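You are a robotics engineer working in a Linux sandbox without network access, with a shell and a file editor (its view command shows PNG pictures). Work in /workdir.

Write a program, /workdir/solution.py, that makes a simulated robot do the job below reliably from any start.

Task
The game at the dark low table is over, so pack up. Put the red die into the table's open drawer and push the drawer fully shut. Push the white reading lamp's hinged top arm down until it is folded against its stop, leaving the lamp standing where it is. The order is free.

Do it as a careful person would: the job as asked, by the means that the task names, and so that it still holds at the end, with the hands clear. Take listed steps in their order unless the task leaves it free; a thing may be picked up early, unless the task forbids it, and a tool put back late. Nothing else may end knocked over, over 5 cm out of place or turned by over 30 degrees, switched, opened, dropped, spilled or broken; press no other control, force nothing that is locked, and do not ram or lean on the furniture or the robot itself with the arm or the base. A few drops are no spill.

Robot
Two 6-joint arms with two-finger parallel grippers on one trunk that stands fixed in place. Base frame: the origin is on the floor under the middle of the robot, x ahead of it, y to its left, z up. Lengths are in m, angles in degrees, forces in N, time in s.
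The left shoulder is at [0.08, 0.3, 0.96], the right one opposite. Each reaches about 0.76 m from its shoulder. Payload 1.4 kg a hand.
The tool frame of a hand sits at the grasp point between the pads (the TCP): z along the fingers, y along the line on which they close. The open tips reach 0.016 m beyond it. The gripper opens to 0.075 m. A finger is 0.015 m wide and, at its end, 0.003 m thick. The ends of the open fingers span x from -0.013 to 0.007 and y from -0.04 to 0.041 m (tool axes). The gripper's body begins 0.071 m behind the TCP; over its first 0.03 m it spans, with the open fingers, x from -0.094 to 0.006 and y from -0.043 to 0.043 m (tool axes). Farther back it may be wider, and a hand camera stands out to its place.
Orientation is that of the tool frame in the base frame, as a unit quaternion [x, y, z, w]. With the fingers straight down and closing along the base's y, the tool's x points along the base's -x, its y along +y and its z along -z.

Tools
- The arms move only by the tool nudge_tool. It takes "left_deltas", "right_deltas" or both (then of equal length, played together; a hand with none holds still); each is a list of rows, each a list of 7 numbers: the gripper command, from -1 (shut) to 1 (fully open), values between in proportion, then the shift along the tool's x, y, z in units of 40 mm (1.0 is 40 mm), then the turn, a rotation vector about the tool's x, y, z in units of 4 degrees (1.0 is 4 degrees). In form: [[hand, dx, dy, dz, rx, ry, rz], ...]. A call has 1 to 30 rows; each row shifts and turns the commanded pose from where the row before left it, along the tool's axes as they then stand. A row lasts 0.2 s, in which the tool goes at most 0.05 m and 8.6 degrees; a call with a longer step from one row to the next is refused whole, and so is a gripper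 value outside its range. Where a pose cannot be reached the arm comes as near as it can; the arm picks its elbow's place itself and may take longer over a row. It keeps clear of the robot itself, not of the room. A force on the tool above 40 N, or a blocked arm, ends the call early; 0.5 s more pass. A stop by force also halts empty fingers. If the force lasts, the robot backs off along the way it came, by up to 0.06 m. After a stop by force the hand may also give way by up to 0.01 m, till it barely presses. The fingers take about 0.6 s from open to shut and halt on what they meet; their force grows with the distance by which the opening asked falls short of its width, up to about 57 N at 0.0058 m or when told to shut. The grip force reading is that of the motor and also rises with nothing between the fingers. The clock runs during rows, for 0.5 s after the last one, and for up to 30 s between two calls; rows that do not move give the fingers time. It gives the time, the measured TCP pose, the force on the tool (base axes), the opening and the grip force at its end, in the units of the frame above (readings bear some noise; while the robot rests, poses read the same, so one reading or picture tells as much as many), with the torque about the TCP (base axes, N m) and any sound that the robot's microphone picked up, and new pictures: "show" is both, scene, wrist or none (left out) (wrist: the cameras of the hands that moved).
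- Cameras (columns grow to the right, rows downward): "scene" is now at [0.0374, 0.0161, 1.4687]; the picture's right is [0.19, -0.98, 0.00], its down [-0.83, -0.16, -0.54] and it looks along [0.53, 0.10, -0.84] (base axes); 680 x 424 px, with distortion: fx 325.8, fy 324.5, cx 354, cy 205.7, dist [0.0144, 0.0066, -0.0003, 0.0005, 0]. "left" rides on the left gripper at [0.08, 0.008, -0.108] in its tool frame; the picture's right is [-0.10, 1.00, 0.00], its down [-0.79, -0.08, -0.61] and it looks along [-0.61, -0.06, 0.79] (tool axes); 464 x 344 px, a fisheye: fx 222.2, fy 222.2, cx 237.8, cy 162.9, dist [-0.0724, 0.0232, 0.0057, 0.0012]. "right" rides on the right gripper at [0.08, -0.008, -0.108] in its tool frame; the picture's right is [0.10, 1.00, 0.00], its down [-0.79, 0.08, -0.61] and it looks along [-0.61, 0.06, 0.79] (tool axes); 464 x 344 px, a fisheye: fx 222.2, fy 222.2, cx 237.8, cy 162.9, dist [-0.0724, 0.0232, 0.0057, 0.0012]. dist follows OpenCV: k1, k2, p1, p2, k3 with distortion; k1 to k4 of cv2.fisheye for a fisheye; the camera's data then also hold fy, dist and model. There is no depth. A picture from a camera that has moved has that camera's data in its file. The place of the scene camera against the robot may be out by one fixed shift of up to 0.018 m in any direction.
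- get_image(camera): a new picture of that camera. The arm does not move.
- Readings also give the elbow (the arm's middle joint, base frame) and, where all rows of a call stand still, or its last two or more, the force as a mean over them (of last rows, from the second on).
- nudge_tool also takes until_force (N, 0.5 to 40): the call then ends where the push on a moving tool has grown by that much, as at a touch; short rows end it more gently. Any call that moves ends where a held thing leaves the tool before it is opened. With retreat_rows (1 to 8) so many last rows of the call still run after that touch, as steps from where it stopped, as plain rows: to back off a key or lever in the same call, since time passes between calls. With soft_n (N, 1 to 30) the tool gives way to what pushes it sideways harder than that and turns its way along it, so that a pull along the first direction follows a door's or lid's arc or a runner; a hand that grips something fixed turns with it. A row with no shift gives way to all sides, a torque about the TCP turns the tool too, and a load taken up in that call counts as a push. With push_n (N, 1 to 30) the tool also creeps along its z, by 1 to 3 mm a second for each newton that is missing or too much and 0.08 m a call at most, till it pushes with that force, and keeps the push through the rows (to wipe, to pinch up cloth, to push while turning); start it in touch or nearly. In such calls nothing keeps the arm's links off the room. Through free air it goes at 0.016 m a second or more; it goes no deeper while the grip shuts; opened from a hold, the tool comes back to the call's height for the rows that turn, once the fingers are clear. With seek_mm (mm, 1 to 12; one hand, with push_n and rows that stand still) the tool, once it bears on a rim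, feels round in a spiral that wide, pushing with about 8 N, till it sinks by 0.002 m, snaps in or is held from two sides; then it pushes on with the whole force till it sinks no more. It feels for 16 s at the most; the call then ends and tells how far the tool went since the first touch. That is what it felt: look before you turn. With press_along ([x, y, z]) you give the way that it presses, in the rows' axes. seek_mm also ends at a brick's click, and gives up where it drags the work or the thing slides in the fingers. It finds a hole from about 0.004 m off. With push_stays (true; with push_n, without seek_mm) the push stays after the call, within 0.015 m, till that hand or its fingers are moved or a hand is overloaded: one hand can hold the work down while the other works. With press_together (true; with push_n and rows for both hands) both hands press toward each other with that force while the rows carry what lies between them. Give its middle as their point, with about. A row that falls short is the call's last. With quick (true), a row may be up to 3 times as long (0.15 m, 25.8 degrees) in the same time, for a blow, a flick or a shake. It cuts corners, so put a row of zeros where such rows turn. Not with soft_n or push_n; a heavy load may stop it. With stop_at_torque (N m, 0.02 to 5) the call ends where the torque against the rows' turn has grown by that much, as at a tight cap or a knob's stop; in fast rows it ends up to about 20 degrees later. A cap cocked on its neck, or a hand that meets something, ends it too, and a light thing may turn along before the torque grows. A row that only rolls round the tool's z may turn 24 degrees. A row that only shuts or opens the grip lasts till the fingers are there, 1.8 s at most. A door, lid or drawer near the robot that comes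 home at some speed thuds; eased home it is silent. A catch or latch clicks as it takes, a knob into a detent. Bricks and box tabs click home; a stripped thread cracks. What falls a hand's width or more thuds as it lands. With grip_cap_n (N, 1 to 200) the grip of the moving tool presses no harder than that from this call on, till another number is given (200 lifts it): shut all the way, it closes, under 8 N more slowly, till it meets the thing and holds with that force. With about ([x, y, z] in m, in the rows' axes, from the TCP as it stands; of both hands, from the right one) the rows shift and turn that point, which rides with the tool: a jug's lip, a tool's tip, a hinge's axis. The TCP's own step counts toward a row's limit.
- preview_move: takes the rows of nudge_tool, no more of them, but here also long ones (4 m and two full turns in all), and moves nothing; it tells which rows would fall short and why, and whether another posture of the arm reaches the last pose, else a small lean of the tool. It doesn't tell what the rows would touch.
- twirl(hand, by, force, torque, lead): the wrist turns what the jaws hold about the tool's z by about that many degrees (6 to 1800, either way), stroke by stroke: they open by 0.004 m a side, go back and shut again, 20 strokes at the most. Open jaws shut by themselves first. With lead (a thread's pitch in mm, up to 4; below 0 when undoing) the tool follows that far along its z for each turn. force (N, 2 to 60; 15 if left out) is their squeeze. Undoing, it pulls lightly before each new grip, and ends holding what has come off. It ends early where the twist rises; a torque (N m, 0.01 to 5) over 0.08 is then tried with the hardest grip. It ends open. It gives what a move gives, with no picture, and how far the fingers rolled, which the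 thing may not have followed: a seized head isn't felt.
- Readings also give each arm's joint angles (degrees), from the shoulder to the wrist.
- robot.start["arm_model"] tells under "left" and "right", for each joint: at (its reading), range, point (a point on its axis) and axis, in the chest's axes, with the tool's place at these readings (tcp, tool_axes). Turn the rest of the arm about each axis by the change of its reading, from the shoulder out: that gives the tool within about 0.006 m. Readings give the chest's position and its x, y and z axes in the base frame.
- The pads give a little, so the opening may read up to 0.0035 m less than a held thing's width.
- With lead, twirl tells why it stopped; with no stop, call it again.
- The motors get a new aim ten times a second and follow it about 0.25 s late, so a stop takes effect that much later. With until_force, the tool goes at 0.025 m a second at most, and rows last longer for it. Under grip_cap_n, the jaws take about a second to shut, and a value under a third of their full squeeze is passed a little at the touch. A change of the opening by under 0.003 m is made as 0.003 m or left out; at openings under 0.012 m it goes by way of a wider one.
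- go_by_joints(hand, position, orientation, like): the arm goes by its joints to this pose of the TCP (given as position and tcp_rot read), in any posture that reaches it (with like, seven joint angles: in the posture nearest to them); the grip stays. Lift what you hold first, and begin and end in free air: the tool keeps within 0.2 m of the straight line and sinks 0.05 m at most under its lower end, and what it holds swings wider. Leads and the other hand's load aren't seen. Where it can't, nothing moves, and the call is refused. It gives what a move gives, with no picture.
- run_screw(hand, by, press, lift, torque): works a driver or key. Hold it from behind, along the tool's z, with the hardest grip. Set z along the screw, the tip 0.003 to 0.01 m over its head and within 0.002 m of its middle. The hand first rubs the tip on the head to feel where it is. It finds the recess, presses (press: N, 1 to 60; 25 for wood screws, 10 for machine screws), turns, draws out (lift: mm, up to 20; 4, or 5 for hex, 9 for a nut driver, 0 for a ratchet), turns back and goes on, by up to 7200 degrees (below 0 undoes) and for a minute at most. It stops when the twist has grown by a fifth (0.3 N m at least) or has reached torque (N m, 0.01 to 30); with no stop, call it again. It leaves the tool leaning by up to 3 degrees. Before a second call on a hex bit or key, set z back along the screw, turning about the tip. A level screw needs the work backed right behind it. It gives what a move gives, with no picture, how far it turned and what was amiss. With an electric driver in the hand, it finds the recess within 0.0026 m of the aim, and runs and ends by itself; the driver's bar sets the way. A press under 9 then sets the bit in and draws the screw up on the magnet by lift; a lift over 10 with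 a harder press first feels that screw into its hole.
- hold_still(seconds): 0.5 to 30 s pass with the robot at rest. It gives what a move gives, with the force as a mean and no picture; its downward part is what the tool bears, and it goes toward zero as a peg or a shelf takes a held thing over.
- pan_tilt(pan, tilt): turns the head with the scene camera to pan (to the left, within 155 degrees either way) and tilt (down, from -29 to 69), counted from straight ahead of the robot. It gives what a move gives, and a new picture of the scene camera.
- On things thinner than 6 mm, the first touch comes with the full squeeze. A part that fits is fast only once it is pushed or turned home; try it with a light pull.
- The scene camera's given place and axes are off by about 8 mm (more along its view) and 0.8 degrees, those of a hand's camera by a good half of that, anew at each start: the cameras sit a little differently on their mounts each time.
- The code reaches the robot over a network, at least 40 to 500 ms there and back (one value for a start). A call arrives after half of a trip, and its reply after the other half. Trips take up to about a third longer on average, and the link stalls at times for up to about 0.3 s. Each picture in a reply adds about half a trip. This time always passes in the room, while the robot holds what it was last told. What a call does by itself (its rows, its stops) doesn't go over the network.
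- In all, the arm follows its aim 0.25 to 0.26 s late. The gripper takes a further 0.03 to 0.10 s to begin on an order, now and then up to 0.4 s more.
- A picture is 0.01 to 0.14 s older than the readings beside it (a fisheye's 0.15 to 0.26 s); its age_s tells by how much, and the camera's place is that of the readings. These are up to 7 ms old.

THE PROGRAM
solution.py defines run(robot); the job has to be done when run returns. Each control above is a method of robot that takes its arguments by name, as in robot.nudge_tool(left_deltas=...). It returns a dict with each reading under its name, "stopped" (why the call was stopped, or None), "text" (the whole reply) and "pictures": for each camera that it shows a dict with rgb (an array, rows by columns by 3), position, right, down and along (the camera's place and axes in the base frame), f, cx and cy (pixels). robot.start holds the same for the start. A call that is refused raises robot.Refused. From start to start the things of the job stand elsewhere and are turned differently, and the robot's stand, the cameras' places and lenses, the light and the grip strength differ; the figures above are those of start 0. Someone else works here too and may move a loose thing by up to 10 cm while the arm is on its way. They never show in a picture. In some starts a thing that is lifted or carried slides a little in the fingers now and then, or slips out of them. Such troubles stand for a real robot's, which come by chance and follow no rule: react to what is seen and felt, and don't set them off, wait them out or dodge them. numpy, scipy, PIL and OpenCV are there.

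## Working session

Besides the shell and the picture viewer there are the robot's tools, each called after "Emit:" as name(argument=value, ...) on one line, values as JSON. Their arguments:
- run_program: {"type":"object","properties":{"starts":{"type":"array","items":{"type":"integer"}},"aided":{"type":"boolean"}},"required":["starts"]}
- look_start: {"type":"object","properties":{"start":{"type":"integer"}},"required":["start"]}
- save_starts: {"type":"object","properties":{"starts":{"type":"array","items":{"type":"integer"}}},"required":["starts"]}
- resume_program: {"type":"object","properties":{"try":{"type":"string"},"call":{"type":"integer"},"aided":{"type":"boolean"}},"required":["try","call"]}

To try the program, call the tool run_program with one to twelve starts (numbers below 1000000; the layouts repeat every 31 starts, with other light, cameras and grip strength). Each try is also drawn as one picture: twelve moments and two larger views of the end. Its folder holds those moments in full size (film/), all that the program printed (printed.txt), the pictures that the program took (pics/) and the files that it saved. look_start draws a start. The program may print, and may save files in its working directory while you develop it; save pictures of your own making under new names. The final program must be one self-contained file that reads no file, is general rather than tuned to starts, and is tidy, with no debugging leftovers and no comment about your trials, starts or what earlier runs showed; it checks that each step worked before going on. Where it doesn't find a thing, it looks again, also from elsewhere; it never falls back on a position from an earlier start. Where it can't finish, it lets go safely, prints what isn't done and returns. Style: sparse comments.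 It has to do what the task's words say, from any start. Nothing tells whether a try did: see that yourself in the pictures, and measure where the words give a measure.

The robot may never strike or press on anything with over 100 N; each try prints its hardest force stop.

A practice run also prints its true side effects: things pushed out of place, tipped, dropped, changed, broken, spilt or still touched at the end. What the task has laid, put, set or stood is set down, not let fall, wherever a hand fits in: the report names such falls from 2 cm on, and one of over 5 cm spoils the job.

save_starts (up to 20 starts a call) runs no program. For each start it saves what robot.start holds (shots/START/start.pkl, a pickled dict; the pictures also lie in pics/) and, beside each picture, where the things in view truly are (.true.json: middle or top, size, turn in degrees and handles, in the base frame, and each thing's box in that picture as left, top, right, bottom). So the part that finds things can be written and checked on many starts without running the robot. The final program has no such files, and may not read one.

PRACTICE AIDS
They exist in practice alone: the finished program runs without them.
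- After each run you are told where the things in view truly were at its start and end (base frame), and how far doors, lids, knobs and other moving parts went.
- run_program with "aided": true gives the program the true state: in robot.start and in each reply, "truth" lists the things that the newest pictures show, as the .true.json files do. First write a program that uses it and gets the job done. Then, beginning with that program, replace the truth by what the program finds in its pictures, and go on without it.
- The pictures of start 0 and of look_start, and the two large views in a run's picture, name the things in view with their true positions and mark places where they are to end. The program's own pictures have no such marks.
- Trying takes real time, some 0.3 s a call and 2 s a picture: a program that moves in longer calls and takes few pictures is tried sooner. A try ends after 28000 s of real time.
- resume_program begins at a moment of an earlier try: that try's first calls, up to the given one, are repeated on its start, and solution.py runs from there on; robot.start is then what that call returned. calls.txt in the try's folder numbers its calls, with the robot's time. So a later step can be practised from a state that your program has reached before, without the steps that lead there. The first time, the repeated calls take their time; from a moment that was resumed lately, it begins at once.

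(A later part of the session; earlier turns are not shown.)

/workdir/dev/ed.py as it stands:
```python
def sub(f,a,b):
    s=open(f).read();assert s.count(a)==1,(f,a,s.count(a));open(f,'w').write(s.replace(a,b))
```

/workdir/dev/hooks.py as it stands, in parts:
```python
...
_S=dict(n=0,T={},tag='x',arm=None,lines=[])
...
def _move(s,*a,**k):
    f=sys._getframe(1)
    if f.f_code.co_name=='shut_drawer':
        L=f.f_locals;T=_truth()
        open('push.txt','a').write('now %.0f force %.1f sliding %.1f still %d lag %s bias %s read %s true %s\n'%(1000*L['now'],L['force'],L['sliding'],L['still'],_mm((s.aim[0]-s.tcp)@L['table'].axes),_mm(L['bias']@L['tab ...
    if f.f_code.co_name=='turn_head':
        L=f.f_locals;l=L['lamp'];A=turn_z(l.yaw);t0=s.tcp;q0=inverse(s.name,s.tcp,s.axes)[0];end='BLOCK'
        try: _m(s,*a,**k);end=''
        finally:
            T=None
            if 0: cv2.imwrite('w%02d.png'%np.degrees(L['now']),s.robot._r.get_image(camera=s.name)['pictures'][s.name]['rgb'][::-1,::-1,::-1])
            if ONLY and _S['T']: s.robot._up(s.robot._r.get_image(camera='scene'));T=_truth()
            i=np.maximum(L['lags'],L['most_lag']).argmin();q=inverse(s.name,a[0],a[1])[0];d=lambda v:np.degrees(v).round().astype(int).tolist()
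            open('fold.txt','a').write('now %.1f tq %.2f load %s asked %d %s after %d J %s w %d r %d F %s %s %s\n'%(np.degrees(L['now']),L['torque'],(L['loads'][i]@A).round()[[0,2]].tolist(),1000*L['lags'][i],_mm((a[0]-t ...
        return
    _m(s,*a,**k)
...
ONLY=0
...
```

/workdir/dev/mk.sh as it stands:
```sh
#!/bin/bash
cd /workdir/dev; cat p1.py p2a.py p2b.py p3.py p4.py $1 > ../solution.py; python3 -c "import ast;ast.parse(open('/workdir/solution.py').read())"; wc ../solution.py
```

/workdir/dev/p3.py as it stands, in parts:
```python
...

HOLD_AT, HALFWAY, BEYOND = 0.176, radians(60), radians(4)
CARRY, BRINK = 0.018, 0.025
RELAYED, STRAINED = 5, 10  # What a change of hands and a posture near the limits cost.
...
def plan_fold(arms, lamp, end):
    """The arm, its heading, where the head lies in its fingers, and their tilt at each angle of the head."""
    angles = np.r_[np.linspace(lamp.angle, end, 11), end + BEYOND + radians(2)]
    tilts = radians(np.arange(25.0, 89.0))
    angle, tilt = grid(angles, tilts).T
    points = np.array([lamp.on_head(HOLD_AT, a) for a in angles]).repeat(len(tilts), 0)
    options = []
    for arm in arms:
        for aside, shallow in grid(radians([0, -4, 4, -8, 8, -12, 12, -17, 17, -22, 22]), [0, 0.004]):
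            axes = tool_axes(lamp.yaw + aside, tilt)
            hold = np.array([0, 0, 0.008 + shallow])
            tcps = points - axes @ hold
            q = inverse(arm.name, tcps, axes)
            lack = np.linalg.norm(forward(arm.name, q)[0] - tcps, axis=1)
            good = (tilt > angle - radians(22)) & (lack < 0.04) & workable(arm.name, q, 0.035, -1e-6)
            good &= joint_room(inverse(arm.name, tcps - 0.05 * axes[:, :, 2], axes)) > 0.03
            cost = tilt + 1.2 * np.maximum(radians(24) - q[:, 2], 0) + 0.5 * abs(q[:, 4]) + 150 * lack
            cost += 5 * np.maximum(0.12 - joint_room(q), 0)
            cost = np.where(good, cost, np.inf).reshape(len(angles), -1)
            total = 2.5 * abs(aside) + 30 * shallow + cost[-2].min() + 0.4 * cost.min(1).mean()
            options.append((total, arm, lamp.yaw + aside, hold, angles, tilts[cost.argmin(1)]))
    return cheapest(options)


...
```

Emit:
run_program(starts=[1,3,17,22,27,28])

```text
start 1: the program ran to its end; ended at 251 s after 158 calls; force stops 0; side effects: none; picture: runs/048_start1/film.png
truly, at the start (base frame, m): dice middle [0.45, 0.182, 0.763], turned 111.0 degrees; inside of the low table drawer top [0.553, 0.055, 0.673], turned -45.0 degrees; low table drawer middle [0.53, 0.032, 0.683], slid to 0.12 (shut 0.0, open 0.22); reading lamp head middle [0.651, 0.012, 1.047], turned to -0.0 degrees (shut -86.0, open 0.0); coaster middle [0.475, 0.062, 0.676], turned -45.0 degrees; reading lamp key middle [0.645, 0.052, 0.776], slid to -0.0 (shut 0.0, open 0.001); reading lamp middle [0.693, 0.054, 0.905], turned -45.0 degrees; low table middle [0.778, 0.28, 0.632], turned -45.0 degrees
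truly, at the end (base frame, m): dice middle [0.524, -0.04, 0.681], turned 124.0 degrees; inside of the low table drawer top [0.553, 0.055, 0.673], turned -45.0 degrees; low table drawer middle [0.53, 0.032, 0.683], slid to 0.12 (shut 0.0, open 0.22); reading lamp head middle [0.71, 0.068, 0.962], turned to -86.0 degrees (shut -86.0, open 0.0)
truly, parts that move: low table drawer slides from 0 (shut) to 220 (open) mm: 120 at the start, 120 to 120 on the way, 120 at the end; reading lamp head turns from -86 (shut) to 0 (open) degrees: -0 at the start, -86 to -0 on the way, -86 at the end; reading lamp key slides from 0 (shut) to 1 (open) mm: -0 at the start, -0 to -0 on the way, -0 at the end
Done [-0.02377983 -0.044       0.681     ]

start 3: the program ran to its end; ended at 272 s after 154 calls; force stops 0; side effects: none; picture: runs/048_start3/film.png
truly, at the start (base frame, m): dice middle [0.566, 0.064, 0.763], turned 168.0 degrees; inside of the low table drawer top [0.553, 0.055, 0.673], turned -45.0 degrees; low table drawer middle [0.53, 0.032, 0.683], slid to 0.12 (shut 0.0, open 0.22); reading lamp head middle [0.651, 0.012, 1.047], turned to -0.0 degrees (shut -86.0, open 0.0); coaster middle [0.475, 0.062, 0.676], turned -45.0 degrees; reading lamp key middle [0.645, 0.052, 0.776], slid to -0.0 (shut 0.0, open 0.001); reading lamp middle [0.693, 0.054, 0.905], turned -45.0 degrees; low table middle [0.778, 0.28, 0.632], turned -45.0 degrees
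truly, at the end (base frame, m): dice middle [0.53, -0.039, 0.681], turned -142.0 degrees; inside of the low table drawer top [0.553, 0.055, 0.673], turned -45.0 degrees; low table drawer middle [0.53, 0.032, 0.683], slid to 0.12 (shut 0.0, open 0.22); reading lamp head middle [0.708, 0.07, 0.962], turned to -85.3 degrees (shut -86.0, open 0.0)
truly, parts that move: low table drawer slides from 0 (shut) to 220 (open) mm: 120 at the start, 120 to 120 on the way, 120 at the end; reading lamp head turns from -86 (shut) to 0 (open) degrees: -0 at the start, -85.4 to -0 on the way, -85.3 at the end; reading lamp key slides from 0 (shut) to 1 (open) mm: -0 at the start, -0 to -0 on the way, -0 at the end
Done [-0.01948698 -0.052       0.681     ]

start 17: the program ran to its end; ended at 229 s after 151 calls; force stops 0; side effects: none; picture: runs/048_start17/film.png
truly, at the start (base frame, m): dice middle [0.653, 0.074, 0.763], turned -60.0 degrees; inside of the low table drawer top [0.55, -0.058, 0.673], turned -135.0 degrees; low table drawer middle [0.527, -0.035, 0.683], slid to 0.12 (shut 0.0, open 0.22); reading lamp head middle [0.507, -0.156, 1.047], turned to -0.0 degrees (shut -86.0, open 0.0); reading lamp middle [0.549, -0.198, 0.905], turned -135.0 degrees; reading lamp key middle [0.547, -0.15, 0.776], slid to -0.0 (shut 0.0, open 0.001); coaster middle [0.557, 0.02, 0.676], turned -135.0 degrees; bolster middle [0.535, -0.52, 0.582]; low table middle [0.775, -0.283, 0.632], turned -135.0 degrees
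truly, at the end (base frame, m): dice middle [0.461, -0.03, 0.681], turned -46.0 degrees; inside of the low table drawer top [0.55, -0.058, 0.673], turned -135.0 degrees; low table drawer middle [0.527, -0.035, 0.683], slid to 0.1199 (shut 0.0, open 0.22); reading lamp head middle [0.564, -0.212, 0.962], turned to -86.0 degrees (shut -86.0, open 0.0)
truly, parts that move: low table drawer slides from 0 (shut) to 220 (open) mm: 120 at the start, 119.9 to 120 on the way, 119.9 at the end; reading lamp head turns from -86 (shut) to 0 (open) degrees: -0 at the start, -86 to -0 on the way, -86 at the end; reading lamp key slides from 0 (shut) to 1 (open) mm: -0 at the start, -0 to -0 on the way, -0 at the end
Done [-0.01838954 -0.044       0.681     ]

start 22: the program ran to its end; ended at 257 s after 183 calls; force stops 0; side effects: none; picture: runs/048_start22/film.png
truly, at the start (base frame, m): dice middle [0.619, -0.047, 0.763], turned -79.0 degrees; low table drawer middle [0.6, -0.18, 0.683], slid to 0.12 (shut 0.0, open 0.22); reading lamp head middle [0.722, -0.2, 1.047], turned to -0.0 degrees (shut -86.0, open 0.0); coaster middle [0.546, -0.15, 0.676], turned -45.0 degrees; reading lamp key middle [0.716, -0.16, 0.776], slid to -0.0 (shut 0.0, open 0.001); cushion middle [0.543, 0.417, 0.564]; reading lamp middle [0.764, -0.158, 0.905], turned -45.0 degrees
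truly, at the end (base frame, m): dice middle [0.598, -0.237, 0.681], turned -46.0 degrees; inside of the low table drawer top [0.624, -0.157, 0.673], turned -45.0 degrees; low table drawer middle [0.6, -0.18, 0.683], slid to 0.12 (shut 0.0, open 0.22); reading lamp head middle [0.778, -0.14, 0.962], turned to -85.7 degrees (shut -86.0, open 0.0)
truly, parts that move: low table drawer slides from 0 (shut) to 220 (open) mm: 120 at the start, 120 to 120 on the way, 120 at the end; reading lamp head turns from -86 (shut) to 0 (open) degrees: -0 at the start, -85.7 to -0 on the way, -85.7 at the end; reading lamp key slides from 0 (shut) to 1 (open) mm: -0 at the start, -0 to -0 on the way, -0 at the end
Done [-0.01043784 -0.048       0.681     ]

start 27: the program ran to its end; ended at 257 s after 153 calls; force stops 0; side effects: none; picture: runs/048_start27/film.png
truly, at the start (base frame, m): dice middle [0.634, -0.332, 0.763], turned 124.0 degrees; inside of the low table drawer top [0.55, -0.27, 0.673], turned -135.0 degrees; low table drawer middle [0.527, -0.247, 0.683], slid to 0.12 (shut 0.0, open 0.22); reading lamp head middle [0.507, -0.368, 1.047], turned to -0.0 degrees (shut -86.0, open 0.0); reading lamp middle [0.549, -0.41, 0.905], turned -135.0 degrees; reading lamp key middle [0.547, -0.362, 0.776], slid to -0.0 (shut 0.0, open 0.001)
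truly, at the end (base frame, m): dice middle [0.468, -0.247, 0.681], turned 48.0 degrees; inside of the low table drawer top [0.55, -0.27, 0.673], turned -135.0 degrees; low table drawer middle [0.527, -0.247, 0.683], slid to 0.1195 (shut 0.0, open 0.22); reading lamp head middle [0.563, -0.425, 0.962], turned to -86.0 degrees (shut -86.0, open 0.0); reading lamp middle [0.549, -0.411, 0.905], turned -135.0 degrees; reading lamp key middle [0.546, -0.362, 0.776], slid to -0.0 (shut 0.0, open 0.001)
truly, parts that move: low table drawer slides from 0 (shut) to 220 (open) mm: 120 at the start, 119.5 to 120 on the way, 119.5 at the end; reading lamp head turns from -86 (shut) to 0 (open) degrees: -0 at the start, -86 to -0 on the way, -86 at the end; reading lamp key slides from 0 (shut) to 1 (open) mm: -0 at the start, -0 to -0 on the way, -0 at the end
Done [-0.00952572 -0.036       0.681     ]

start 28: the program ran to its end; ended at 320 s after 172 calls; force stops 0; side effects: none; picture: runs/048_start28/film.png
truly, at the start (base frame, m): dice middle [0.65, -0.067, 0.763], turned -51.0 degrees; inside of the low table drawer top [0.479, -0.129, 0.673], turned -135.0 degrees; low table drawer middle [0.456, -0.105, 0.683], slid to 0.12 (shut 0.0, open 0.22); reading lamp head middle [0.436, -0.227, 1.047], turned to -0.0 degrees (shut -86.0, open 0.0); reading lamp middle [0.478, -0.269, 0.905], turned -135.0 degrees; reading lamp key middle [0.476, -0.221, 0.776], slid to -0.0 (shut 0.0, open 0.001); coaster middle [0.486, -0.051, 0.676], turned -135.0 degrees; low table middle [0.705, -0.354, 0.632], turned -135.0 degrees; bolster middle [0.464, -0.59, 0.582]
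truly, at the end (base frame, m): dice middle [0.386, -0.099, 0.681], turned -135.0 degrees; inside of the low table drawer top [0.479, -0.129, 0.673], turned -135.0 degrees; low table drawer middle [0.456, -0.105, 0.683], slid to 0.12 (shut 0.0, open 0.22); reading lamp head middle [0.493, -0.284, 0.962], turned to -86.0 degrees (shut -86.0, open 0.0); reading lamp middle [0.479, -0.269, 0.905], turned -135.0 degrees; reading lamp key middle [0.477, -0.221, 0.776], slid to -0.0 (shut 0.0, open 0.001)
truly, parts that move: low table drawer slides from 0 (shut) to 220 (open) mm: 120 at the start, 120 to 120 on the way, 120 at the end; reading lamp head turns from -86 (shut) to 0 (open) degrees: -0 at the start, -86 to -0 on the way, -86 at the end; reading lamp key slides from 0 (shut) to 1 (open) mm: -0 at the start, -0 to -0 on the way, -0 at the end
Interrupted: the die is not where it was [('put_die', 1097), ('pick', 1115), ('sight_die', 760)]
Done [-0.0225985 -0.04       0.681    ]
```

```bash
cd /workdir/runs; tail -14 048_start3/fold.txt; grep -E 'see|sight|pushed' 048_start3/log.txt; echo; tail -8 048_start22/fold.txt;  grep -E 'see|sight|pushed' 048_start22/log.txt; echo; tail -8 048_start1/fold.txt;  grep -E 'see|sight|pushed' 048_start1/log.txt
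```

```text
now 40.8 tq 2.18 load [6.0, -11.0] asked 83 [-13, 10, -82] after 75 J [52, 46, 37] w 33 r 174 F [-5.0, -1.0, 10.0] None 
now 44.8 tq 2.18 load [6.0, -11.0] asked 83 [-12, 11, -82] after 76 J [54, 46, 33] w 33 r 173 F [1.0, -3.0, 12.0] None 
now 49.6 tq 2.14 load [7.0, -11.0] asked 84 [-13, 12, -83] after 77 J [56, 46, 30] w 33 r 174 F [-11.0, 0.0, 10.0] None 
now 53.9 tq 2.12 load [7.0, -11.0] asked 85 [-13, 13, -84] after 80 J [58, 45, 28] w 33 r 174 F [1.0, -4.0, 11.0] None 
now 58.4 tq 2.10 load [7.0, -11.0] asked 84 [-16, 13, -82] after 80 J [58, 46, 24] w 33 r 174 F [-8.0, -0.0, 10.0] None 
now 62.1 tq 1.46 load [4.0, -10.0] asked 81 [-28, 13, -75] after 77 J [62, 42, 25] w 34 r 178 F [4.0, -2.0, 9.0] None 
now 62.8 tq 1.42 load [5.0, -9.0] asked 79 [-14, 12, -77] after 76 J [63, 40, 24] w 33 r 179 F [-9.0, 2.0, 10.0] None 
now 65.6 tq 1.49 load [5.0, -10.0] asked 84 [-16, 12, -82] after 83 J [64, 41, 20] w 33 r 179 F [-0.0, -1.0, 10.0] None 
now 68.5 tq 1.54 load [6.0, -10.0] asked 81 [-13, 12, -79] after 79 J [65, 40, 18] w 33 r 178 F [-10.0, 2.0, 10.0] None 
now 71.2 tq 1.61 load [7.0, -10.0] asked 87 [-15, 13, -85] after 88 J [68, 38, 15] w 33 r 177 F [1.0, -1.0, 10.0] None 
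now 75.2 tq 1.61 load [8.0, -8.0] asked 71 [-6, 12, -70] after 71 J [69, 40, 8] w 33 r 176 F [3.0, -1.0, 9.0] None 
now 79.5 tq 1.60 load [8.0, -8.0] asked 74 [-6, 13, -73] after 74 J [70, 40, 2] w 33 r 176 F [0.0, -1.0, 8.0] None 
now 82.9 tq 1.63 load [9.0, -8.0] asked 73 [-5, 14, -72] after 74 J [72, 40, -5] w 33 r 175 F [5.0, -2.0, 8.0] None 
now 86.9 tq 1.63 load [9.0, -8.0] asked 82 [-7, 14, -81] after 84 J [75, 40, -14] w 33 r 174 F [-8.0, 2.0, 9.0] None 
see ang -0.3 turn -0.1 at [184, -101, 0]
sight ang -0.5 turn -0.1 at [184, -101, 16]
sight ang -0.2 turn -0.1 at [184, -101, 13]
 pushed to 58.3 hinge 2.09 lag 81
see ang 61.7 turn -0.6 at [185, -100, 13]
sight ang 62.1 turn -2.1 at [185, -100, 15]
 pushed to 91.6 hinge 1.62 lag 85
see ang 87.3 turn -2.1 at [185, -101, 15]

now 72.8 tq 1.53 load [7.0, -9.0] asked 85 [4, 36, -78] after 83 J [73, 37, 8] w 33 r 180 F [-13.0, 5.0, 10.0] None 
now 76.1 tq 1.57 load [8.0, -8.0] asked 78 [10, 36, -69] after 76 J [76, 34, 4] w 33 r 179 F [-15.0, 9.0, 9.0] None 
now 79.9 tq 1.58 load [8.0, -8.0] asked 81 [11, 38, -71] after 78 J [77, 36, -3] w 33 r 179 F [-10.0, 2.0, 8.0] None 
now 83.5 tq 1.60 load [9.0, -8.0] asked 79 [13, 38, -68] after 77 J [80, 34, -11] w 33 r 179 F [-5.0, -2.0, 8.0] None 
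now 87.4 tq 1.60 load [9.0, -8.0] asked 84 [12, 40, -74] after 84 J [86, 27, -15] w 33 r 178 F [-8.0, 1.0, 8.0] None 
now 84.6 tq 1.11 load [6.0, -7.0] asked 70 [-6, 31, -64] after 68 J [77, 38, -7] w 33 r 181 F [-12.0, 5.0, 6.0] None 
now 85.0 tq 1.09 load [6.0, -7.0] asked 78 [5, 30, -73] after 79 J [80, 36, -15] w 33 r 178 F [-10.0, 5.0, 8.0] None 
now 88.7 tq 1.10 load [6.0, -7.0] asked 83 [0, 31, -78] after 83 J [83, 34, -19] w 33 r 179 F [-4.0, 0.0, 8.0] None 
see ang 1.5 turn 2.2 at [184, -103, 0]
sight ang 2.7 turn 2.0 at [184, -103, -7]
sight ang 0.3 turn 0.3 at [184, -103, -3]
 pushed to 57.2 hinge 1.96 lag 82
see ang 58.6 turn 2.4 at [183, -100, -3]
sight ang 59.9 turn 1.1 at [183, -100, -5]
 pushed to 91.5 hinge 1.58 lag 85
see ang 84.6 turn -0.2 at [184, -102, -5]
 pushed to 90.8 hinge 1.12 lag 83
see ang 87.5 turn -3.0 at [185, -102, -5]

now 66.9 tq 1.40 load [5.0, -9.0] asked 81 [-15, 15, -79] after 81 J [68, 38, 21] w 33 r 178 F [-7.0, 1.0, 10.0] None 
now 69.8 tq 1.46 load [6.0, -9.0] asked 79 [-12, 16, -77] after 77 J [68, 39, 16] w 33 r 179 F [-17.0, 4.0, 9.0] None 
now 73.1 tq 1.49 load [6.0, -10.0] asked 87 [-15, 19, -84] after 86 J [70, 39, 11] w 33 r 179 F [-10.0, 2.0, 10.0] None 
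now 76.4 tq 1.53 load [7.0, -10.0] asked 85 [-13, 19, -82] after 85 J [71, 38, 8] w 33 r 179 F [-2.0, -3.0, 10.0] None 
now 79.5 tq 1.58 load [8.0, -9.0] asked 85 [-12, 21, -82] after 85 J [73, 38, 2] w 33 r 179 F [-4.0, -2.0, 9.0] None 
now 82.8 tq 1.61 load [9.0, -9.0] asked 84 [-10, 21, -81] after 84 J [75, 38, -3] w 33 r 179 F [-16.0, 3.0, 10.0] None 
now 86.1 tq 1.65 load [9.0, -8.0] asked 76 [-5, 20, -74] after 77 J [77, 39, -12] w 33 r 178 F [-9.0, -1.0, 10.0] None 
now 89.1 tq 1.70 load [9.0, -8.0] asked 82 [-13, 21, -79] after 82 J [78, 39, -14] w 33 r 179 F [-18.0, 3.0, 10.0] None 
see ang -0.1 turn 0.2 at [185, -101, 0]
sight ang -0.3 turn -0.1 at [185, -101, -3]
sight ang -0.2 turn -0.1 at [185, -101, -3]
 pushed to 63.0 hinge 1.77 lag 80
see ang 61.1 turn 1.9 at [183, -101, -3]
sight ang 62.0 turn 0.7 at [183, -101, 0]
 pushed to 90.3 hinge 1.74 lag 83
see ang 87.8 turn 4.4 at [185, -104, 0]
```

```bash
cd /workdir/dev
python3 - <<'E'
from ed import sub
sub('p3.py','end + BEYOND + radians(2)]','end + radians(6)]')
sub('p3.py','0.176, radians(60), radians(4)','0.176, radians(60), radians(9)')
sub('hooks.py','\nONLY=0','\nONLY=1')
sub('hooks.py',"if ONLY and _S['T']:","if ONLY and _S['T'] and L['now']>1.35:")
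E
./mk.sh hooks.py
```

```text
 1325  7846 66917 ../solution.py
```

Emit:
run_program(starts=[3,22,1,6,193,104,27,17], aided=true)

```text
start 3: the program ran to its end; ended at 151 s after 95 calls; force stops 1, the hardest at 40 N; side effects: none; picture: runs/049_start3/film.png
truly, at the start (base frame, m): dice middle [0.566, 0.064, 0.763], turned 168.0 degrees; inside of the low table drawer top [0.553, 0.055, 0.673], turned -45.0 degrees; low table drawer middle [0.53, 0.032, 0.683], slid to 0.12 (shut 0.0, open 0.22); reading lamp head middle [0.651, 0.012, 1.047], turned to -0.0 degrees (shut -86.0, open 0.0); coaster middle [0.475, 0.062, 0.676], turned -45.0 degrees; reading lamp key middle [0.645, 0.052, 0.776], slid to -0.0 (shut 0.0, open 0.001); reading lamp middle [0.693, 0.054, 0.905], turned -45.0 degrees; low table middle [0.778, 0.28, 0.632], turned -45.0 degrees
truly, at the end (base frame, m): dice middle [0.566, 0.064, 0.763], turned 168.0 degrees; inside of the low table drawer top [0.553, 0.055, 0.673], turned -45.0 degrees; low table drawer middle [0.53, 0.032, 0.683], slid to 0.12 (shut 0.0, open 0.22); reading lamp head middle [0.713, 0.074, 0.962], turned to -86.0 degrees (shut -86.0, open 0.0)
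truly, parts that move: low table drawer slides from 0 (shut) to 220 (open) mm: 120 at the start, 120 to 120 on the way, 120 at the end; reading lamp head turns from -86 (shut) to 0 (open) degrees: -0 at the start, -86 to -0 on the way, -86 at the end; reading lamp key slides from 0 (shut) to 1 (open) mm: -0 at the start, -0 to -0 on the way, -0 at the end
Interrupted: stopped in row 7 (right hand): the force on the tool passed its limit at 40 N (the readings are from after the stop) [('fold_lamp', 1030), ('_move', 1295), ('move', 237), ('reach', 234)]

start 22: the program ran to its end; ended at 170 s after 131 calls; force stops 0; side effects: none; picture: runs/049_start22/film.png
truly, at the start (base frame, m): dice middle [0.619, -0.047, 0.763], turned -79.0 degrees; low table drawer middle [0.6, -0.18, 0.683], slid to 0.12 (shut 0.0, open 0.22); reading lamp head middle [0.722, -0.2, 1.047], turned to -0.0 degrees (shut -86.0, open 0.0); coaster middle [0.546, -0.15, 0.676], turned -45.0 degrees; reading lamp key middle [0.716, -0.16, 0.776], slid to -0.0 (shut 0.0, open 0.001); cushion middle [0.543, 0.417, 0.564]; reading lamp middle [0.764, -0.158, 0.905], turned -45.0 degrees
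truly, at the end (base frame, m): dice middle [0.619, -0.047, 0.763], turned -79.0 degrees; inside of the low table drawer top [0.624, -0.157, 0.673], turned -45.0 degrees; low table drawer middle [0.6, -0.18, 0.683], slid to 0.12 (shut 0.0, open 0.22); reading lamp head middle [0.776, -0.143, 0.962], turned to -85.8 degrees (shut -86.0, open 0.0)
truly, parts that move: low table drawer slides from 0 (shut) to 220 (open) mm: 120 at the start, 120 to 120 on the way, 120 at the end; reading lamp head turns from -86 (shut) to 0 (open) degrees: -0 at the start, -86 to -0 on the way, -85.8 at the end; reading lamp key slides from 0 (shut) to 1 (open) mm: -0 at the start, -0 to -0 on the way, -0 at the end

start 1: the program ran to its end; ended at 135 s after 92 calls; force stops 0; side effects: none; picture: runs/049_start1/film.png
truly, at the start (base frame, m): dice middle [0.45, 0.182, 0.763], turned 111.0 degrees; inside of the low table drawer top [0.553, 0.055, 0.673], turned -45.0 degrees; low table drawer middle [0.53, 0.032, 0.683], slid to 0.12 (shut 0.0, open 0.22); reading lamp head middle [0.651, 0.012, 1.047], turned to -0.0 degrees (shut -86.0, open 0.0); coaster middle [0.475, 0.062, 0.676], turned -45.0 degrees; reading lamp key middle [0.645, 0.052, 0.776], slid to -0.0 (shut 0.0, open 0.001); reading lamp middle [0.693, 0.054, 0.905], turned -45.0 degrees; low table middle [0.778, 0.28, 0.632], turned -45.0 degrees
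truly, at the end (base frame, m): dice middle [0.45, 0.182, 0.763], turned 111.0 degrees; inside of the low table drawer top [0.553, 0.055, 0.673], turned -45.0 degrees; low table drawer middle [0.53, 0.032, 0.683], slid to 0.12 (shut 0.0, open 0.22); reading lamp head middle [0.71, 0.068, 0.962], turned to -86.0 degrees (shut -86.0, open 0.0)
truly, parts that move: low table drawer slides from 0 (shut) to 220 (open) mm: 120 at the start, 120 to 120 on the way, 120 at the end; reading lamp head turns from -86 (shut) to 0 (open) degrees: -0 at the start, -86 to -0 on the way, -86 at the end; reading lamp key slides from 0 (shut) to 1 (open) mm: -0 at the start, -0 to -0 on the way, -0 at the end

start 6: the program ran to its end; ended at 117 s after 87 calls; force stops 0; side effects: none; picture: runs/049_start6/film.png
truly, at the start (base frame, m): dice middle [0.7, -0.16, 0.763], turned -48.0 degrees; inside of the low table drawer top [0.621, -0.199, 0.673], turned -135.0 degrees; low table drawer middle [0.598, -0.176, 0.683], slid to 0.12 (shut 0.0, open 0.22); reading lamp head middle [0.578, -0.298, 1.047], turned to -0.0 degrees (shut -86.0, open 0.0); reading lamp middle [0.62, -0.34, 0.905], turned -135.0 degrees; coaster middle [0.628, -0.122, 0.676], turned -135.0 degrees
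truly, at the end (base frame, m): dice middle [0.7, -0.16, 0.763], turned -48.0 degrees; low table drawer middle [0.598, -0.176, 0.683], slid to 0.12 (shut 0.0, open 0.22); reading lamp head middle [0.634, -0.356, 0.962], turned to -85.6 degrees (shut -86.0, open 0.0)
truly, parts that move: low table drawer slides from 0 (shut) to 220 (open) mm: 120 at the start, 120 to 120 on the way, 120 at the end; reading lamp head turns from -86 (shut) to 0 (open) degrees: -0 at the start, -86 to -0 on the way, -85.6 at the end; reading lamp key slides from 0 (shut) to 1 (open) mm: -0 at the start, -0 to -0 on the way, -0 at the end

start 193: the program ran to its end; ended at 169 s after 95 calls; force stops 1, the hardest at 40 N; side effects: none; picture: runs/049_start193/film.png
truly, at the start (base frame, m): dice middle [0.532, 0.301, 0.763], turned 162.0 degrees; inside of the low table drawer top [0.553, 0.126, 0.673], turned -45.0 degrees; low table drawer middle [0.53, 0.103, 0.683], slid to 0.12 (shut 0.0, open 0.22); reading lamp head middle [0.651, 0.083, 1.047], turned to -0.0 degrees (shut -86.0, open 0.0); coaster middle [0.475, 0.133, 0.676], turned -45.0 degrees; reading lamp key middle [0.645, 0.122, 0.776], slid to -0.0 (shut 0.0, open 0.001); reading lamp middle [0.693, 0.125, 0.905], turned -45.0 degrees; low table middle [0.778, 0.351, 0.632], turned -45.0 degrees
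truly, at the end (base frame, m): dice middle [0.532, 0.301, 0.763], turned 162.0 degrees; low table drawer middle [0.53, 0.103, 0.683], slid to 0.12 (shut 0.0, open 0.22); reading lamp head middle [0.707, 0.137, 0.962], turned to -84.8 degrees (shut -86.0, open 0.0)
truly, parts that move: low table drawer slides from 0 (shut) to 220 (open) mm: 120 at the start, 120 to 120 on the way, 120 at the end; reading lamp head turns from -86 (shut) to 0 (open) degrees: -0 at the start, -84.8 to -0 on the way, -84.8 at the end; reading lamp key slides from 0 (shut) to 1 (open) mm: -0 at the start, -0 to -0 on the way, -0 at the end
Interrupted: stopped in row 3 (right hand): the force on the tool passed its limit at 40 N (the readings are from after the stop) [('fold_lamp', 1029), ('turn_head', 1066), ('_move', 1287), ('move', 237)]

start 104: the program ran to its end; ended at 207 s after 142 calls; force stops 0; side effects: none; picture: runs/049_start104/film.png
truly, at the start (base frame, m): dice middle [0.553, 0.049, 0.763], turned -28.0 degrees; inside of the low table drawer top [0.624, -0.016, 0.673], turned -45.0 degrees; low table drawer middle [0.6, -0.039, 0.683], slid to 0.12 (shut 0.0, open 0.22); reading lamp head middle [0.722, -0.059, 1.047], turned to -0.0 degrees (shut -86.0, open 0.0); coaster middle [0.546, -0.008, 0.676], turned -45.0 degrees; cushion middle [0.543, 0.559, 0.564]
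truly, at the end (base frame, m): dice middle [0.553, 0.049, 0.763], turned -28.0 degrees; inside of the low table drawer top [0.624, -0.016, 0.673], turned -45.0 degrees; low table drawer middle [0.6, -0.039, 0.683], slid to 0.12 (shut 0.0, open 0.22); reading lamp head middle [0.77, -0.001, 0.962], turned to -86.0 degrees (shut -86.0, open 0.0)
truly, parts that move: low table drawer slides from 0 (shut) to 220 (open) mm: 120 at the start, 120 to 120 on the way, 120 at the end; reading lamp head turns from -86 (shut) to 0 (open) degrees: -0 at the start, -86 to -0 on the way, -86 at the end; reading lamp key slides from 0 (shut) to 1 (open) mm: -0 at the start, -0 to -0 on the way, -0 at the end

start 27: the program ran to its end; ended at 132 s after 89 calls; force stops 0; side effects: none; picture: runs/049_start27/film.png
truly, at the start (base frame, m): dice middle [0.634, -0.332, 0.763], turned 124.0 degrees; inside of the low table drawer top [0.55, -0.27, 0.673], turned -135.0 degrees; low table drawer middle [0.527, -0.247, 0.683], slid to 0.12 (shut 0.0, open 0.22); reading lamp head middle [0.507, -0.368, 1.047], turned to -0.0 degrees (shut -86.0, open 0.0); reading lamp middle [0.549, -0.41, 0.905], turned -135.0 degrees; reading lamp key middle [0.547, -0.362, 0.776], slid to -0.0 (shut 0.0, open 0.001)
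truly, at the end (base frame, m): dice middle [0.634, -0.332, 0.763], turned 124.0 degrees; low table drawer middle [0.527, -0.247, 0.683], slid to 0.12 (shut 0.0, open 0.22); reading lamp head middle [0.563, -0.424, 0.962], turned to -85.5 degrees (shut -86.0, open 0.0); reading lamp middle [0.549, -0.411, 0.905], turned -135.0 degrees; reading lamp key middle [0.546, -0.362, 0.776], slid to -0.0 (shut 0.0, open 0.001)
truly, parts that move: low table drawer slides from 0 (shut) to 220 (open) mm: 120 at the start, 120 to 120 on the way, 120 at the end; reading lamp head turns from -86 (shut) to 0 (open) degrees: -0 at the start, -86 to -0 on the way, -85.5 at the end; reading lamp key slides from 0 (shut) to 1 (open) mm: -0 at the start, -0 to -0 on the way, -0 at the end

start 17: the program ran to its end; ended at 128 s after 90 calls; force stops 0; side effects: none; picture: runs/049_start17/film.png
truly, at the start (base frame, m): dice middle [0.653, 0.074, 0.763], turned -60.0 degrees; inside of the low table drawer top [0.55, -0.058, 0.673], turned -135.0 degrees; low table drawer middle [0.527, -0.035, 0.683], slid to 0.12 (shut 0.0, open 0.22); reading lamp head middle [0.507, -0.156, 1.047], turned to -0.0 degrees (shut -86.0, open 0.0); reading lamp middle [0.549, -0.198, 0.905], turned -135.0 degrees; reading lamp key middle [0.547, -0.15, 0.776], slid to -0.0 (shut 0.0, open 0.001); coaster middle [0.557, 0.02, 0.676], turned -135.0 degrees; bolster middle [0.535, -0.52, 0.582]; low table middle [0.775, -0.283, 0.632], turned -135.0 degrees
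truly, at the end (base frame, m): dice middle [0.653, 0.074, 0.763], turned -60.0 degrees; inside of the low table drawer top [0.55, -0.058, 0.673], turned -135.0 degrees; low table drawer middle [0.527, -0.035, 0.683], slid to 0.12 (shut 0.0, open 0.22); reading lamp head middle [0.563, -0.212, 0.962], turned to -85.5 degrees (shut -86.0, open 0.0)
truly, parts that move: low table drawer slides from 0 (shut) to 220 (open) mm: 120 at the start, 120 to 120 on the way, 120 at the end; reading lamp head turns from -86 (shut) to 0 (open) degrees: -0 at the start, -86 to -0 on the way, -85.5 at the end; reading lamp key slides from 0 (shut) to 1 (open) mm: -0 at the start, -0 to -0 on the way, -0 at the end
```

```bash
cd /workdir/runs; for d in 049_*; do echo $d; grep true $d/fold.txt | sed -E 's/ \[[-0-9]+, [-0-9]+, [-0-9]+\] after/ after/; s/ J \[[^]]*\]//' | tail -12; grep -E '^see|pushed' $d/log.txt | tail -4 | cut -c1-90; done
```

```text
049_start1
now 79.9 tq 1.67 load [9.0, -9.0] asked 75 after 74 w 33 r 179 F [-10.0, 1.0, 9.0] true 80.0 2.8 [1, -1, 0] 
now 83.3 tq 1.70 load [9.0, -8.0] asked 73 after 72 w 33 r 179 F [-5.0, -3.0, 9.0] true 82.8 2.8 [1, -1, 0] 
now 86.2 tq 1.76 load [9.0, -8.0] asked 82 after 81 w 33 r 180 F [-13.0, 2.0, 11.0] true 85.9 3.2 [1, -2, 0] 
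now 89.4 tq 1.80 load [10.0, -8.0] asked 88 after 91 w 33 r 177 F [-12.0, 1.0, 10.0] true 86.0 3.7 [21, 0, 1] 
now 92.6 tq 1.84 load [10.0, -8.0] asked 79 after 82 w 33 r 175 F [-6.0, -2.0, 8.0] true 86.0 4.0 [40, 1, 1] 
 pushed to 61.0 hinge 1.75 lag 79
see ang 59.4 turn 1.5 at [184, -101, -3] | true 58.3 0.4 [184, -100] griperr [3, 1, -5]
 pushed to 95.2 hinge 1.89 lag 82
see ang 87.9 turn 4.2 at [185, -105, 0] | true 86.0 3.7 [185, -102] griperr [6, 3, -1]
049_start104
now 84.8 tq 1.03 load [5.0, -7.0] asked 87 after 92 w 34 r 175 F [-3.0, 1.0, 4.0] true 85.6 -4.5 [9, 3, 1] BLOCK
now 88.9 tq 1.02 load [5.0, -6.0] asked 75 after 69 w 34 r 180 F [-12.0, 3.0, 9.0] true 85.7 -6.1 [-2, 4, 0] 
now 88.0 tq 1.07 load [6.0, -6.0] asked 73 after 77 w 34 r 177 F [9.0, -4.0, -2.0] true 85.8 -6.1 [-3, 3, 0] BLOCK
now 88.3 tq 1.26 load [7.0, -5.0] asked 64 after 59 w 34 r 181 F [-14.0, 3.0, 7.0] true 85.8 -6.5 [-2, 3, 0] 
now 87.9 tq 1.28 load [7.0, -6.0] asked 73 after 69 w 34 r 185 F [-9.0, 1.0, 8.0] true 86.0 -6.5 [-1, 4, 0] 
now 88.3 tq 1.47 load [8.0, -6.0] asked 68 after 73 w 34 r 181 F [5.0, -3.0, -2.0] true 86.0 -6.9 [-3, 3, 0] BLOCK
now 88.7 tq 1.66 load [9.0, -5.0] asked 62 after 64 w 33 r 177 F [0.0, -3.0, 3.0] true 86.0 -8.1 [3, 4, 1] 
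now 89.2 tq 1.63 load [9.0, -5.0] asked 64 after 66 w 33 r 175 F [-2.0, -2.0, 3.0] true 86.0 -8.1 [-4, 6, 0] 
now 89.3 tq 1.84 load [10.0, -6.0] asked 66 after 61 w 33 r 181 F [-7.0, -1.0, 5.0] true 86.0 -8.6 [0, 5, 0] 
now 89.1 tq 2.06 load [11.0, -6.0] asked 62 after 64 w 33 r 178 F [-3.0, -3.0, 4.0] true 86.0 -8.6 [-2, 5, 0] 
now 89.1 tq 2.26 load [12.0, -6.0] asked 65 after 65 w 33 r 177 F [2.0, -6.0, 1.0] true 86.0 -8.9 [0, 6, 0] 
now 89.3 tq 2.46 load [14.0, -6.0] asked 66 after 65 w 33 r 178 F [-0.0, -5.0, 3.0] true 86.0 -8.9 [3, 5, 1] 
 pushed to 88.0 hinge 1.45 lag 66
see ang 85.3 turn -3.3 at [182, -100, -8] | true 83.0 -4.5 [181, -97] griperr [9, -7, -8]
 pushed to 89.7 hinge 1.63 lag 66
see ang 87.4 turn -9.0 at [179, -96, -8] | true 86.0 -9.4 [179, -94] griperr [5, -6, -8]
049_start17
now 79.9 tq 0.90 load [4.0, -9.0] asked 78 after 79 w 33 r 184 F [-1.0, -0.0, 8.0] true 80.2 -0.4 [1, 0, 0] 
now 82.7 tq 0.96 load [5.0, -9.0] asked 82 after 84 w 33 r 185 F [-2.0, -1.0, 8.0] true 82.9 -0.4 [1, 0, 0] 
now 85.4 tq 1.03 load [5.0, -9.0] asked 77 after 78 w 33 r 185 F [-8.0, 0.0, 8.0] true 85.4 -0.4 [1, 0, 0] 
now 88.0 tq 1.11 load [6.0, -9.0] asked 86 after 87 w 33 r 185 F [-9.0, 1.0, 10.0] true 86.0 -0.8 [8, 0, 1] 
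now 89.7 tq 1.23 load [6.0, -8.0] asked 69 after 74 w 33 r 183 F [-12.0, 1.0, 9.0] true 86.0 -0.8 [25, 0, 1] 
now 91.9 tq 1.32 load [7.0, -9.0] asked 79 after 82 w 33 r 182 F [-17.0, 0.0, 9.0] true 86.0 -0.8 [43, 0, 1] 
now 94.4 tq 1.40 load [7.0, -9.0] asked 87 after 88 w 33 r 182 F [-17.0, -0.0, 9.0] true 86.0 -0.8 [48, 0, 1] 
 pushed to 61.8 hinge 1.03 lag 53
see ang 62.3 turn -1.2 at [184, -98, -3] | true 61.4 -0.4 [185, -100] griperr [-2, 6, -4]
 pushed to 95.7 hinge 0.90 lag 89
see ang 86.2 turn -1.8 at [184, -97, 0] | true 85.5 -0.8 [185, -100] griperr [-5, 2, 0]
049_start193
now 79.2 tq 1.68 load [9.0, -7.0] asked 82 after 80 w 33 r 177 F [-5.0, -0.0, 8.0] true 81.2 -0.8 [-1, 0, 0] 
now 82.7 tq 1.71 load [9.0, -7.0] asked 85 after 84 w 33 r 177 F [-14.0, 2.0, 9.0] true 84.7 -0.4 [1, 0, 0] 
now 86.4 tq 1.72 load [9.0, -7.0] asked 87 after 104 w 33 r 160 F [-6.0, 1.0, 8.0] true 84.8 -0.4 [-3, 0, 1] 
now 89.1 tq 1.79 load [10.0, -6.0] asked 85 after 70 w 33 r 175 F [3.0, -0.0, -0.0] true 84.8 -0.8 [1, -1, 0] BLOCK
see ang 0.2 turn -0.0 at [185, -102, 0] | true 0.0 0.0 [184, -100] griperr [9, -17, -1]
 pushed to 60.6 hinge 1.98 lag 85
see ang 60.0 turn 0.5 at [184, -101, 10] | true 58.7 0.0 [184, -100] griperr [3, 4, 8]
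see ang 86.5 turn -0.3 at [183, -103, 12] | true 84.8 -0.8 [183, -101] griperr [4, 5, 12]
049_start22
now 94.5 tq 1.80 load [10.0, -7.0] asked 81 after 78 w 33 r 179 F [-3.0, -5.0, 5.0] true 84.0 -4.5 [45, -2, 1] 
now 94.8 tq 1.89 load [10.0, -6.0] asked 74 after 74 w 33 r 179 F [-6.0, -3.0, 6.0] true 84.1 -4.5 [46, -1, 1] 
now 95.0 tq 1.98 load [11.0, -7.0] asked 78 after 78 w 33 r 179 F [-3.0, -6.0, 4.0] true 84.1 -4.5 [45, 0, 1] 
now 85.0 tq 1.20 load [6.0, -8.0] asked 76 after 72 w 33 r 181 F [-10.0, 3.0, 6.0] true 84.0 -4.5 [-1, 3, 0] 
now 85.4 tq 1.18 load [6.0, -8.0] asked 82 after 83 w 33 r 180 F [-0.0, -4.0, 6.0] true 86.0 -4.0 [9, 2, 1] 
now 89.0 tq 1.21 load [6.0, -7.0] asked 74 after 74 w 33 r 178 F [-7.0, 0.0, 8.0] true 86.0 -3.7 [26, 0, 1] 
now 91.9 tq 1.26 load [7.0, -7.0] asked 80 after 77 w 33 r 181 F [-1.0, -4.0, 6.0] true 86.0 -3.7 [45, -1, 1] 
now 94.4 tq 1.34 load [7.0, -7.0] asked 82 after 91 w 33 r 174 F [7.0, -4.0, -2.0] true 86.0 -3.7 [42, -1, 1] BLOCK
now 94.7 tq 1.43 load [8.0, -6.0] asked 71 after 67 w 33 r 176 F [-5.0, -1.0, 4.0] true 86.0 -4.5 [45, -3, 1] 
now 94.9 tq 1.42 load [8.0, -7.0] asked 78 after 77 w 33 r 177 F [-8.0, -0.0, 7.0] true 86.0 -4.5 [44, -2, 1] 
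now 94.8 tq 1.53 load [8.0, -6.0] asked 72 after 69 w 33 r 181 F [-3.0, -3.0, 6.0] true 86.0 -4.5 [50, -2, 1] 
now 95.0 tq 1.62 load [9.0, -7.0] asked 73 after 78 w 33 r 176 F [-2.0, -5.0, 4.0] true 86.0 -4.5 [49, -3, 1] 
 pushed to 96.0 hinge 1.72 lag 78
see ang 85.0 turn -3.5 at [182, -101, -5] | true 84.0 -4.5 [183, -98] griperr [5, -3, -5]
 pushed to 95.4 hinge 1.42 lag 78
see ang 87.3 turn -4.9 at [182, -102, -5] | true 85.8 -5.3 [183, -98] griperr [5, -3, -5]
049_start27
now 77.7 tq 0.97 load [4.0, -13.0] asked 76 after 78 w 33 r 184 F [-4.0, 0.0, 13.0] true 78.8 -0.8 [-1, 0, 0] 
now 80.8 tq 1.02 load [5.0, -13.0] asked 71 after 73 w 33 r 184 F [-4.0, 1.0, 10.0] true 81.8 -0.8 [-1, 0, 0] 
now 84.0 tq 1.06 load [5.0, -14.0] asked 85 after 86 w 33 r 185 F [-3.0, 1.0, 12.0] true 84.8 -0.8 [-1, 0, 0] 
now 86.9 tq 1.12 load [6.0, -12.0] asked 72 after 73 w 33 r 185 F [-8.0, -1.0, 13.0] true 86.0 0.0 [0, 0, 0] 
now 88.5 tq 1.24 load [6.0, -14.0] asked 82 after 83 w 33 r 185 F [-11.0, -3.0, 16.0] true 86.0 0.4 [6, 0, 1] 
now 89.5 tq 1.40 load [7.0, -13.0] asked 76 after 78 w 33 r 183 F [-11.0, -4.0, 14.0] true 86.0 0.4 [17, 0, 1] 
now 90.9 tq 1.54 load [8.0, -14.0] asked 86 after 89 w 33 r 183 F [-9.0, 0.0, 14.0] true 86.0 0.4 [32, 0, 2] 
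now 92.8 tq 1.64 load [8.0, -14.0] asked 78 after 81 w 33 r 181 F [-8.0, -1.0, 13.0] true 86.0 0.4 [44, 0, 1] 
now 94.5 tq 1.72 load [9.0, -14.0] asked 85 after 86 w 33 r 181 F [-8.0, 0.0, 13.0] true 86.0 0.4 [52, 0, 1] 
 pushed to 63.9 hinge 1.11 lag 38
see ang 63.0 turn 0.5 at [185, -99, -3] | true 63.6 0.0 [184, -100] griperr [-1, 1, -2]
 pushed to 96.0 hinge 1.77 lag 87
see ang 85.4 turn 0.1 at [185, -100, 0] | true 85.5 0.4 [184, -100] griperr [-6, 2, 0]
049_start3
now 79.2 tq 1.83 load [9.0, -9.0] asked 70 after 70 w 33 r 190 F [-15.0, 4.0, 8.0] true 79.0 -5.3 [6, -1, 1] 
now 82.4 tq 1.87 load [10.0, -10.0] asked 87 after 87 w 33 r 191 F [-0.0, -1.0, 10.0] true 82.6 -5.3 [5, -1, 1] 
now 85.6 tq 1.92 load [10.0, -9.0] asked 77 after 78 w 33 r 190 F [2.0, 0.0, 9.0] true 86.0 -5.3 [3, 0, 0] 
now 88.4 tq 1.98 load [11.0, -9.0] asked 85 after 87 w 33 r 190 F [-17.0, 5.0, 10.0] true 86.0 -4.5 [17, -2, 1] 
now 91.2 tq 2.04 load [11.0, -8.0] asked 74 after 113 w 33 r 154 F [-8.0, 1.0, 10.0] true 86.0 -3.7 [22, -1, 1] 
 pushed to 62.4 hinge 1.98 lag 81
see ang 59.2 turn -0.7 at [183, -99, 13] | true 57.4 -2.0 [184, -99] griperr [5, 5, 10]
 pushed to 98.9 hinge 1.89 lag 114
see ang 87.8 turn -3.1 at [191, -102, 15] | true 86.0 -3.7 [193, -100] griperr [4, 5, 14]
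049_start6
now 80.4 tq 0.76 load [3.0, -11.0] asked 73 after 74 w 33 r 180 F [-2.0, 2.0, 10.0] true 81.8 1.2 [1, -1, 0] 
now 84.1 tq 0.78 load [4.0, -10.0] asked 70 after 71 w 33 r 181 F [-1.0, 1.0, 9.0] true 85.4 1.2 [1, -1, 0] 
now 87.7 tq 0.80 load [4.0, -10.0] asked 74 after 76 w 33 r 180 F [-7.0, -3.0, 13.0] true 86.0 2.4 [5, 3, 1] 
now 89.3 tq 0.92 load [4.0, -12.0] asked 88 after 89 w 33 r 180 F [-9.0, -5.0, 15.0] true 86.0 2.4 [9, 5, 2] 
now 90.2 tq 1.08 load [5.0, -12.0] asked 84 after 86 w 33 r 179 F [-10.0, -4.0, 12.0] true 86.0 2.0 [20, 4, 2] 
now 91.6 tq 1.22 load [6.0, -11.0] asked 80 after 83 w 33 r 178 F [-7.0, -3.0, 10.0] true 86.0 2.0 [41, 1, 2] 
now 94.6 tq 1.27 load [6.0, -12.0] asked 86 after 87 w 33 r 178 F [-9.0, -3.0, 12.0] true 86.0 1.6 [51, 1, 1] 
 pushed to 61.9 hinge 0.89 lag 27
see ang 61.3 turn 1.8 at [188, -99, -4] | true 61.1 1.6 [185, -101] griperr [4, 0, -4]
 pushed to 96.5 hinge 1.30 lag 88
see ang 85.2 turn 1.0 at [188, -100, -1] | true 85.6 1.6 [186, -101] griperr [-5, -1, 0]
```

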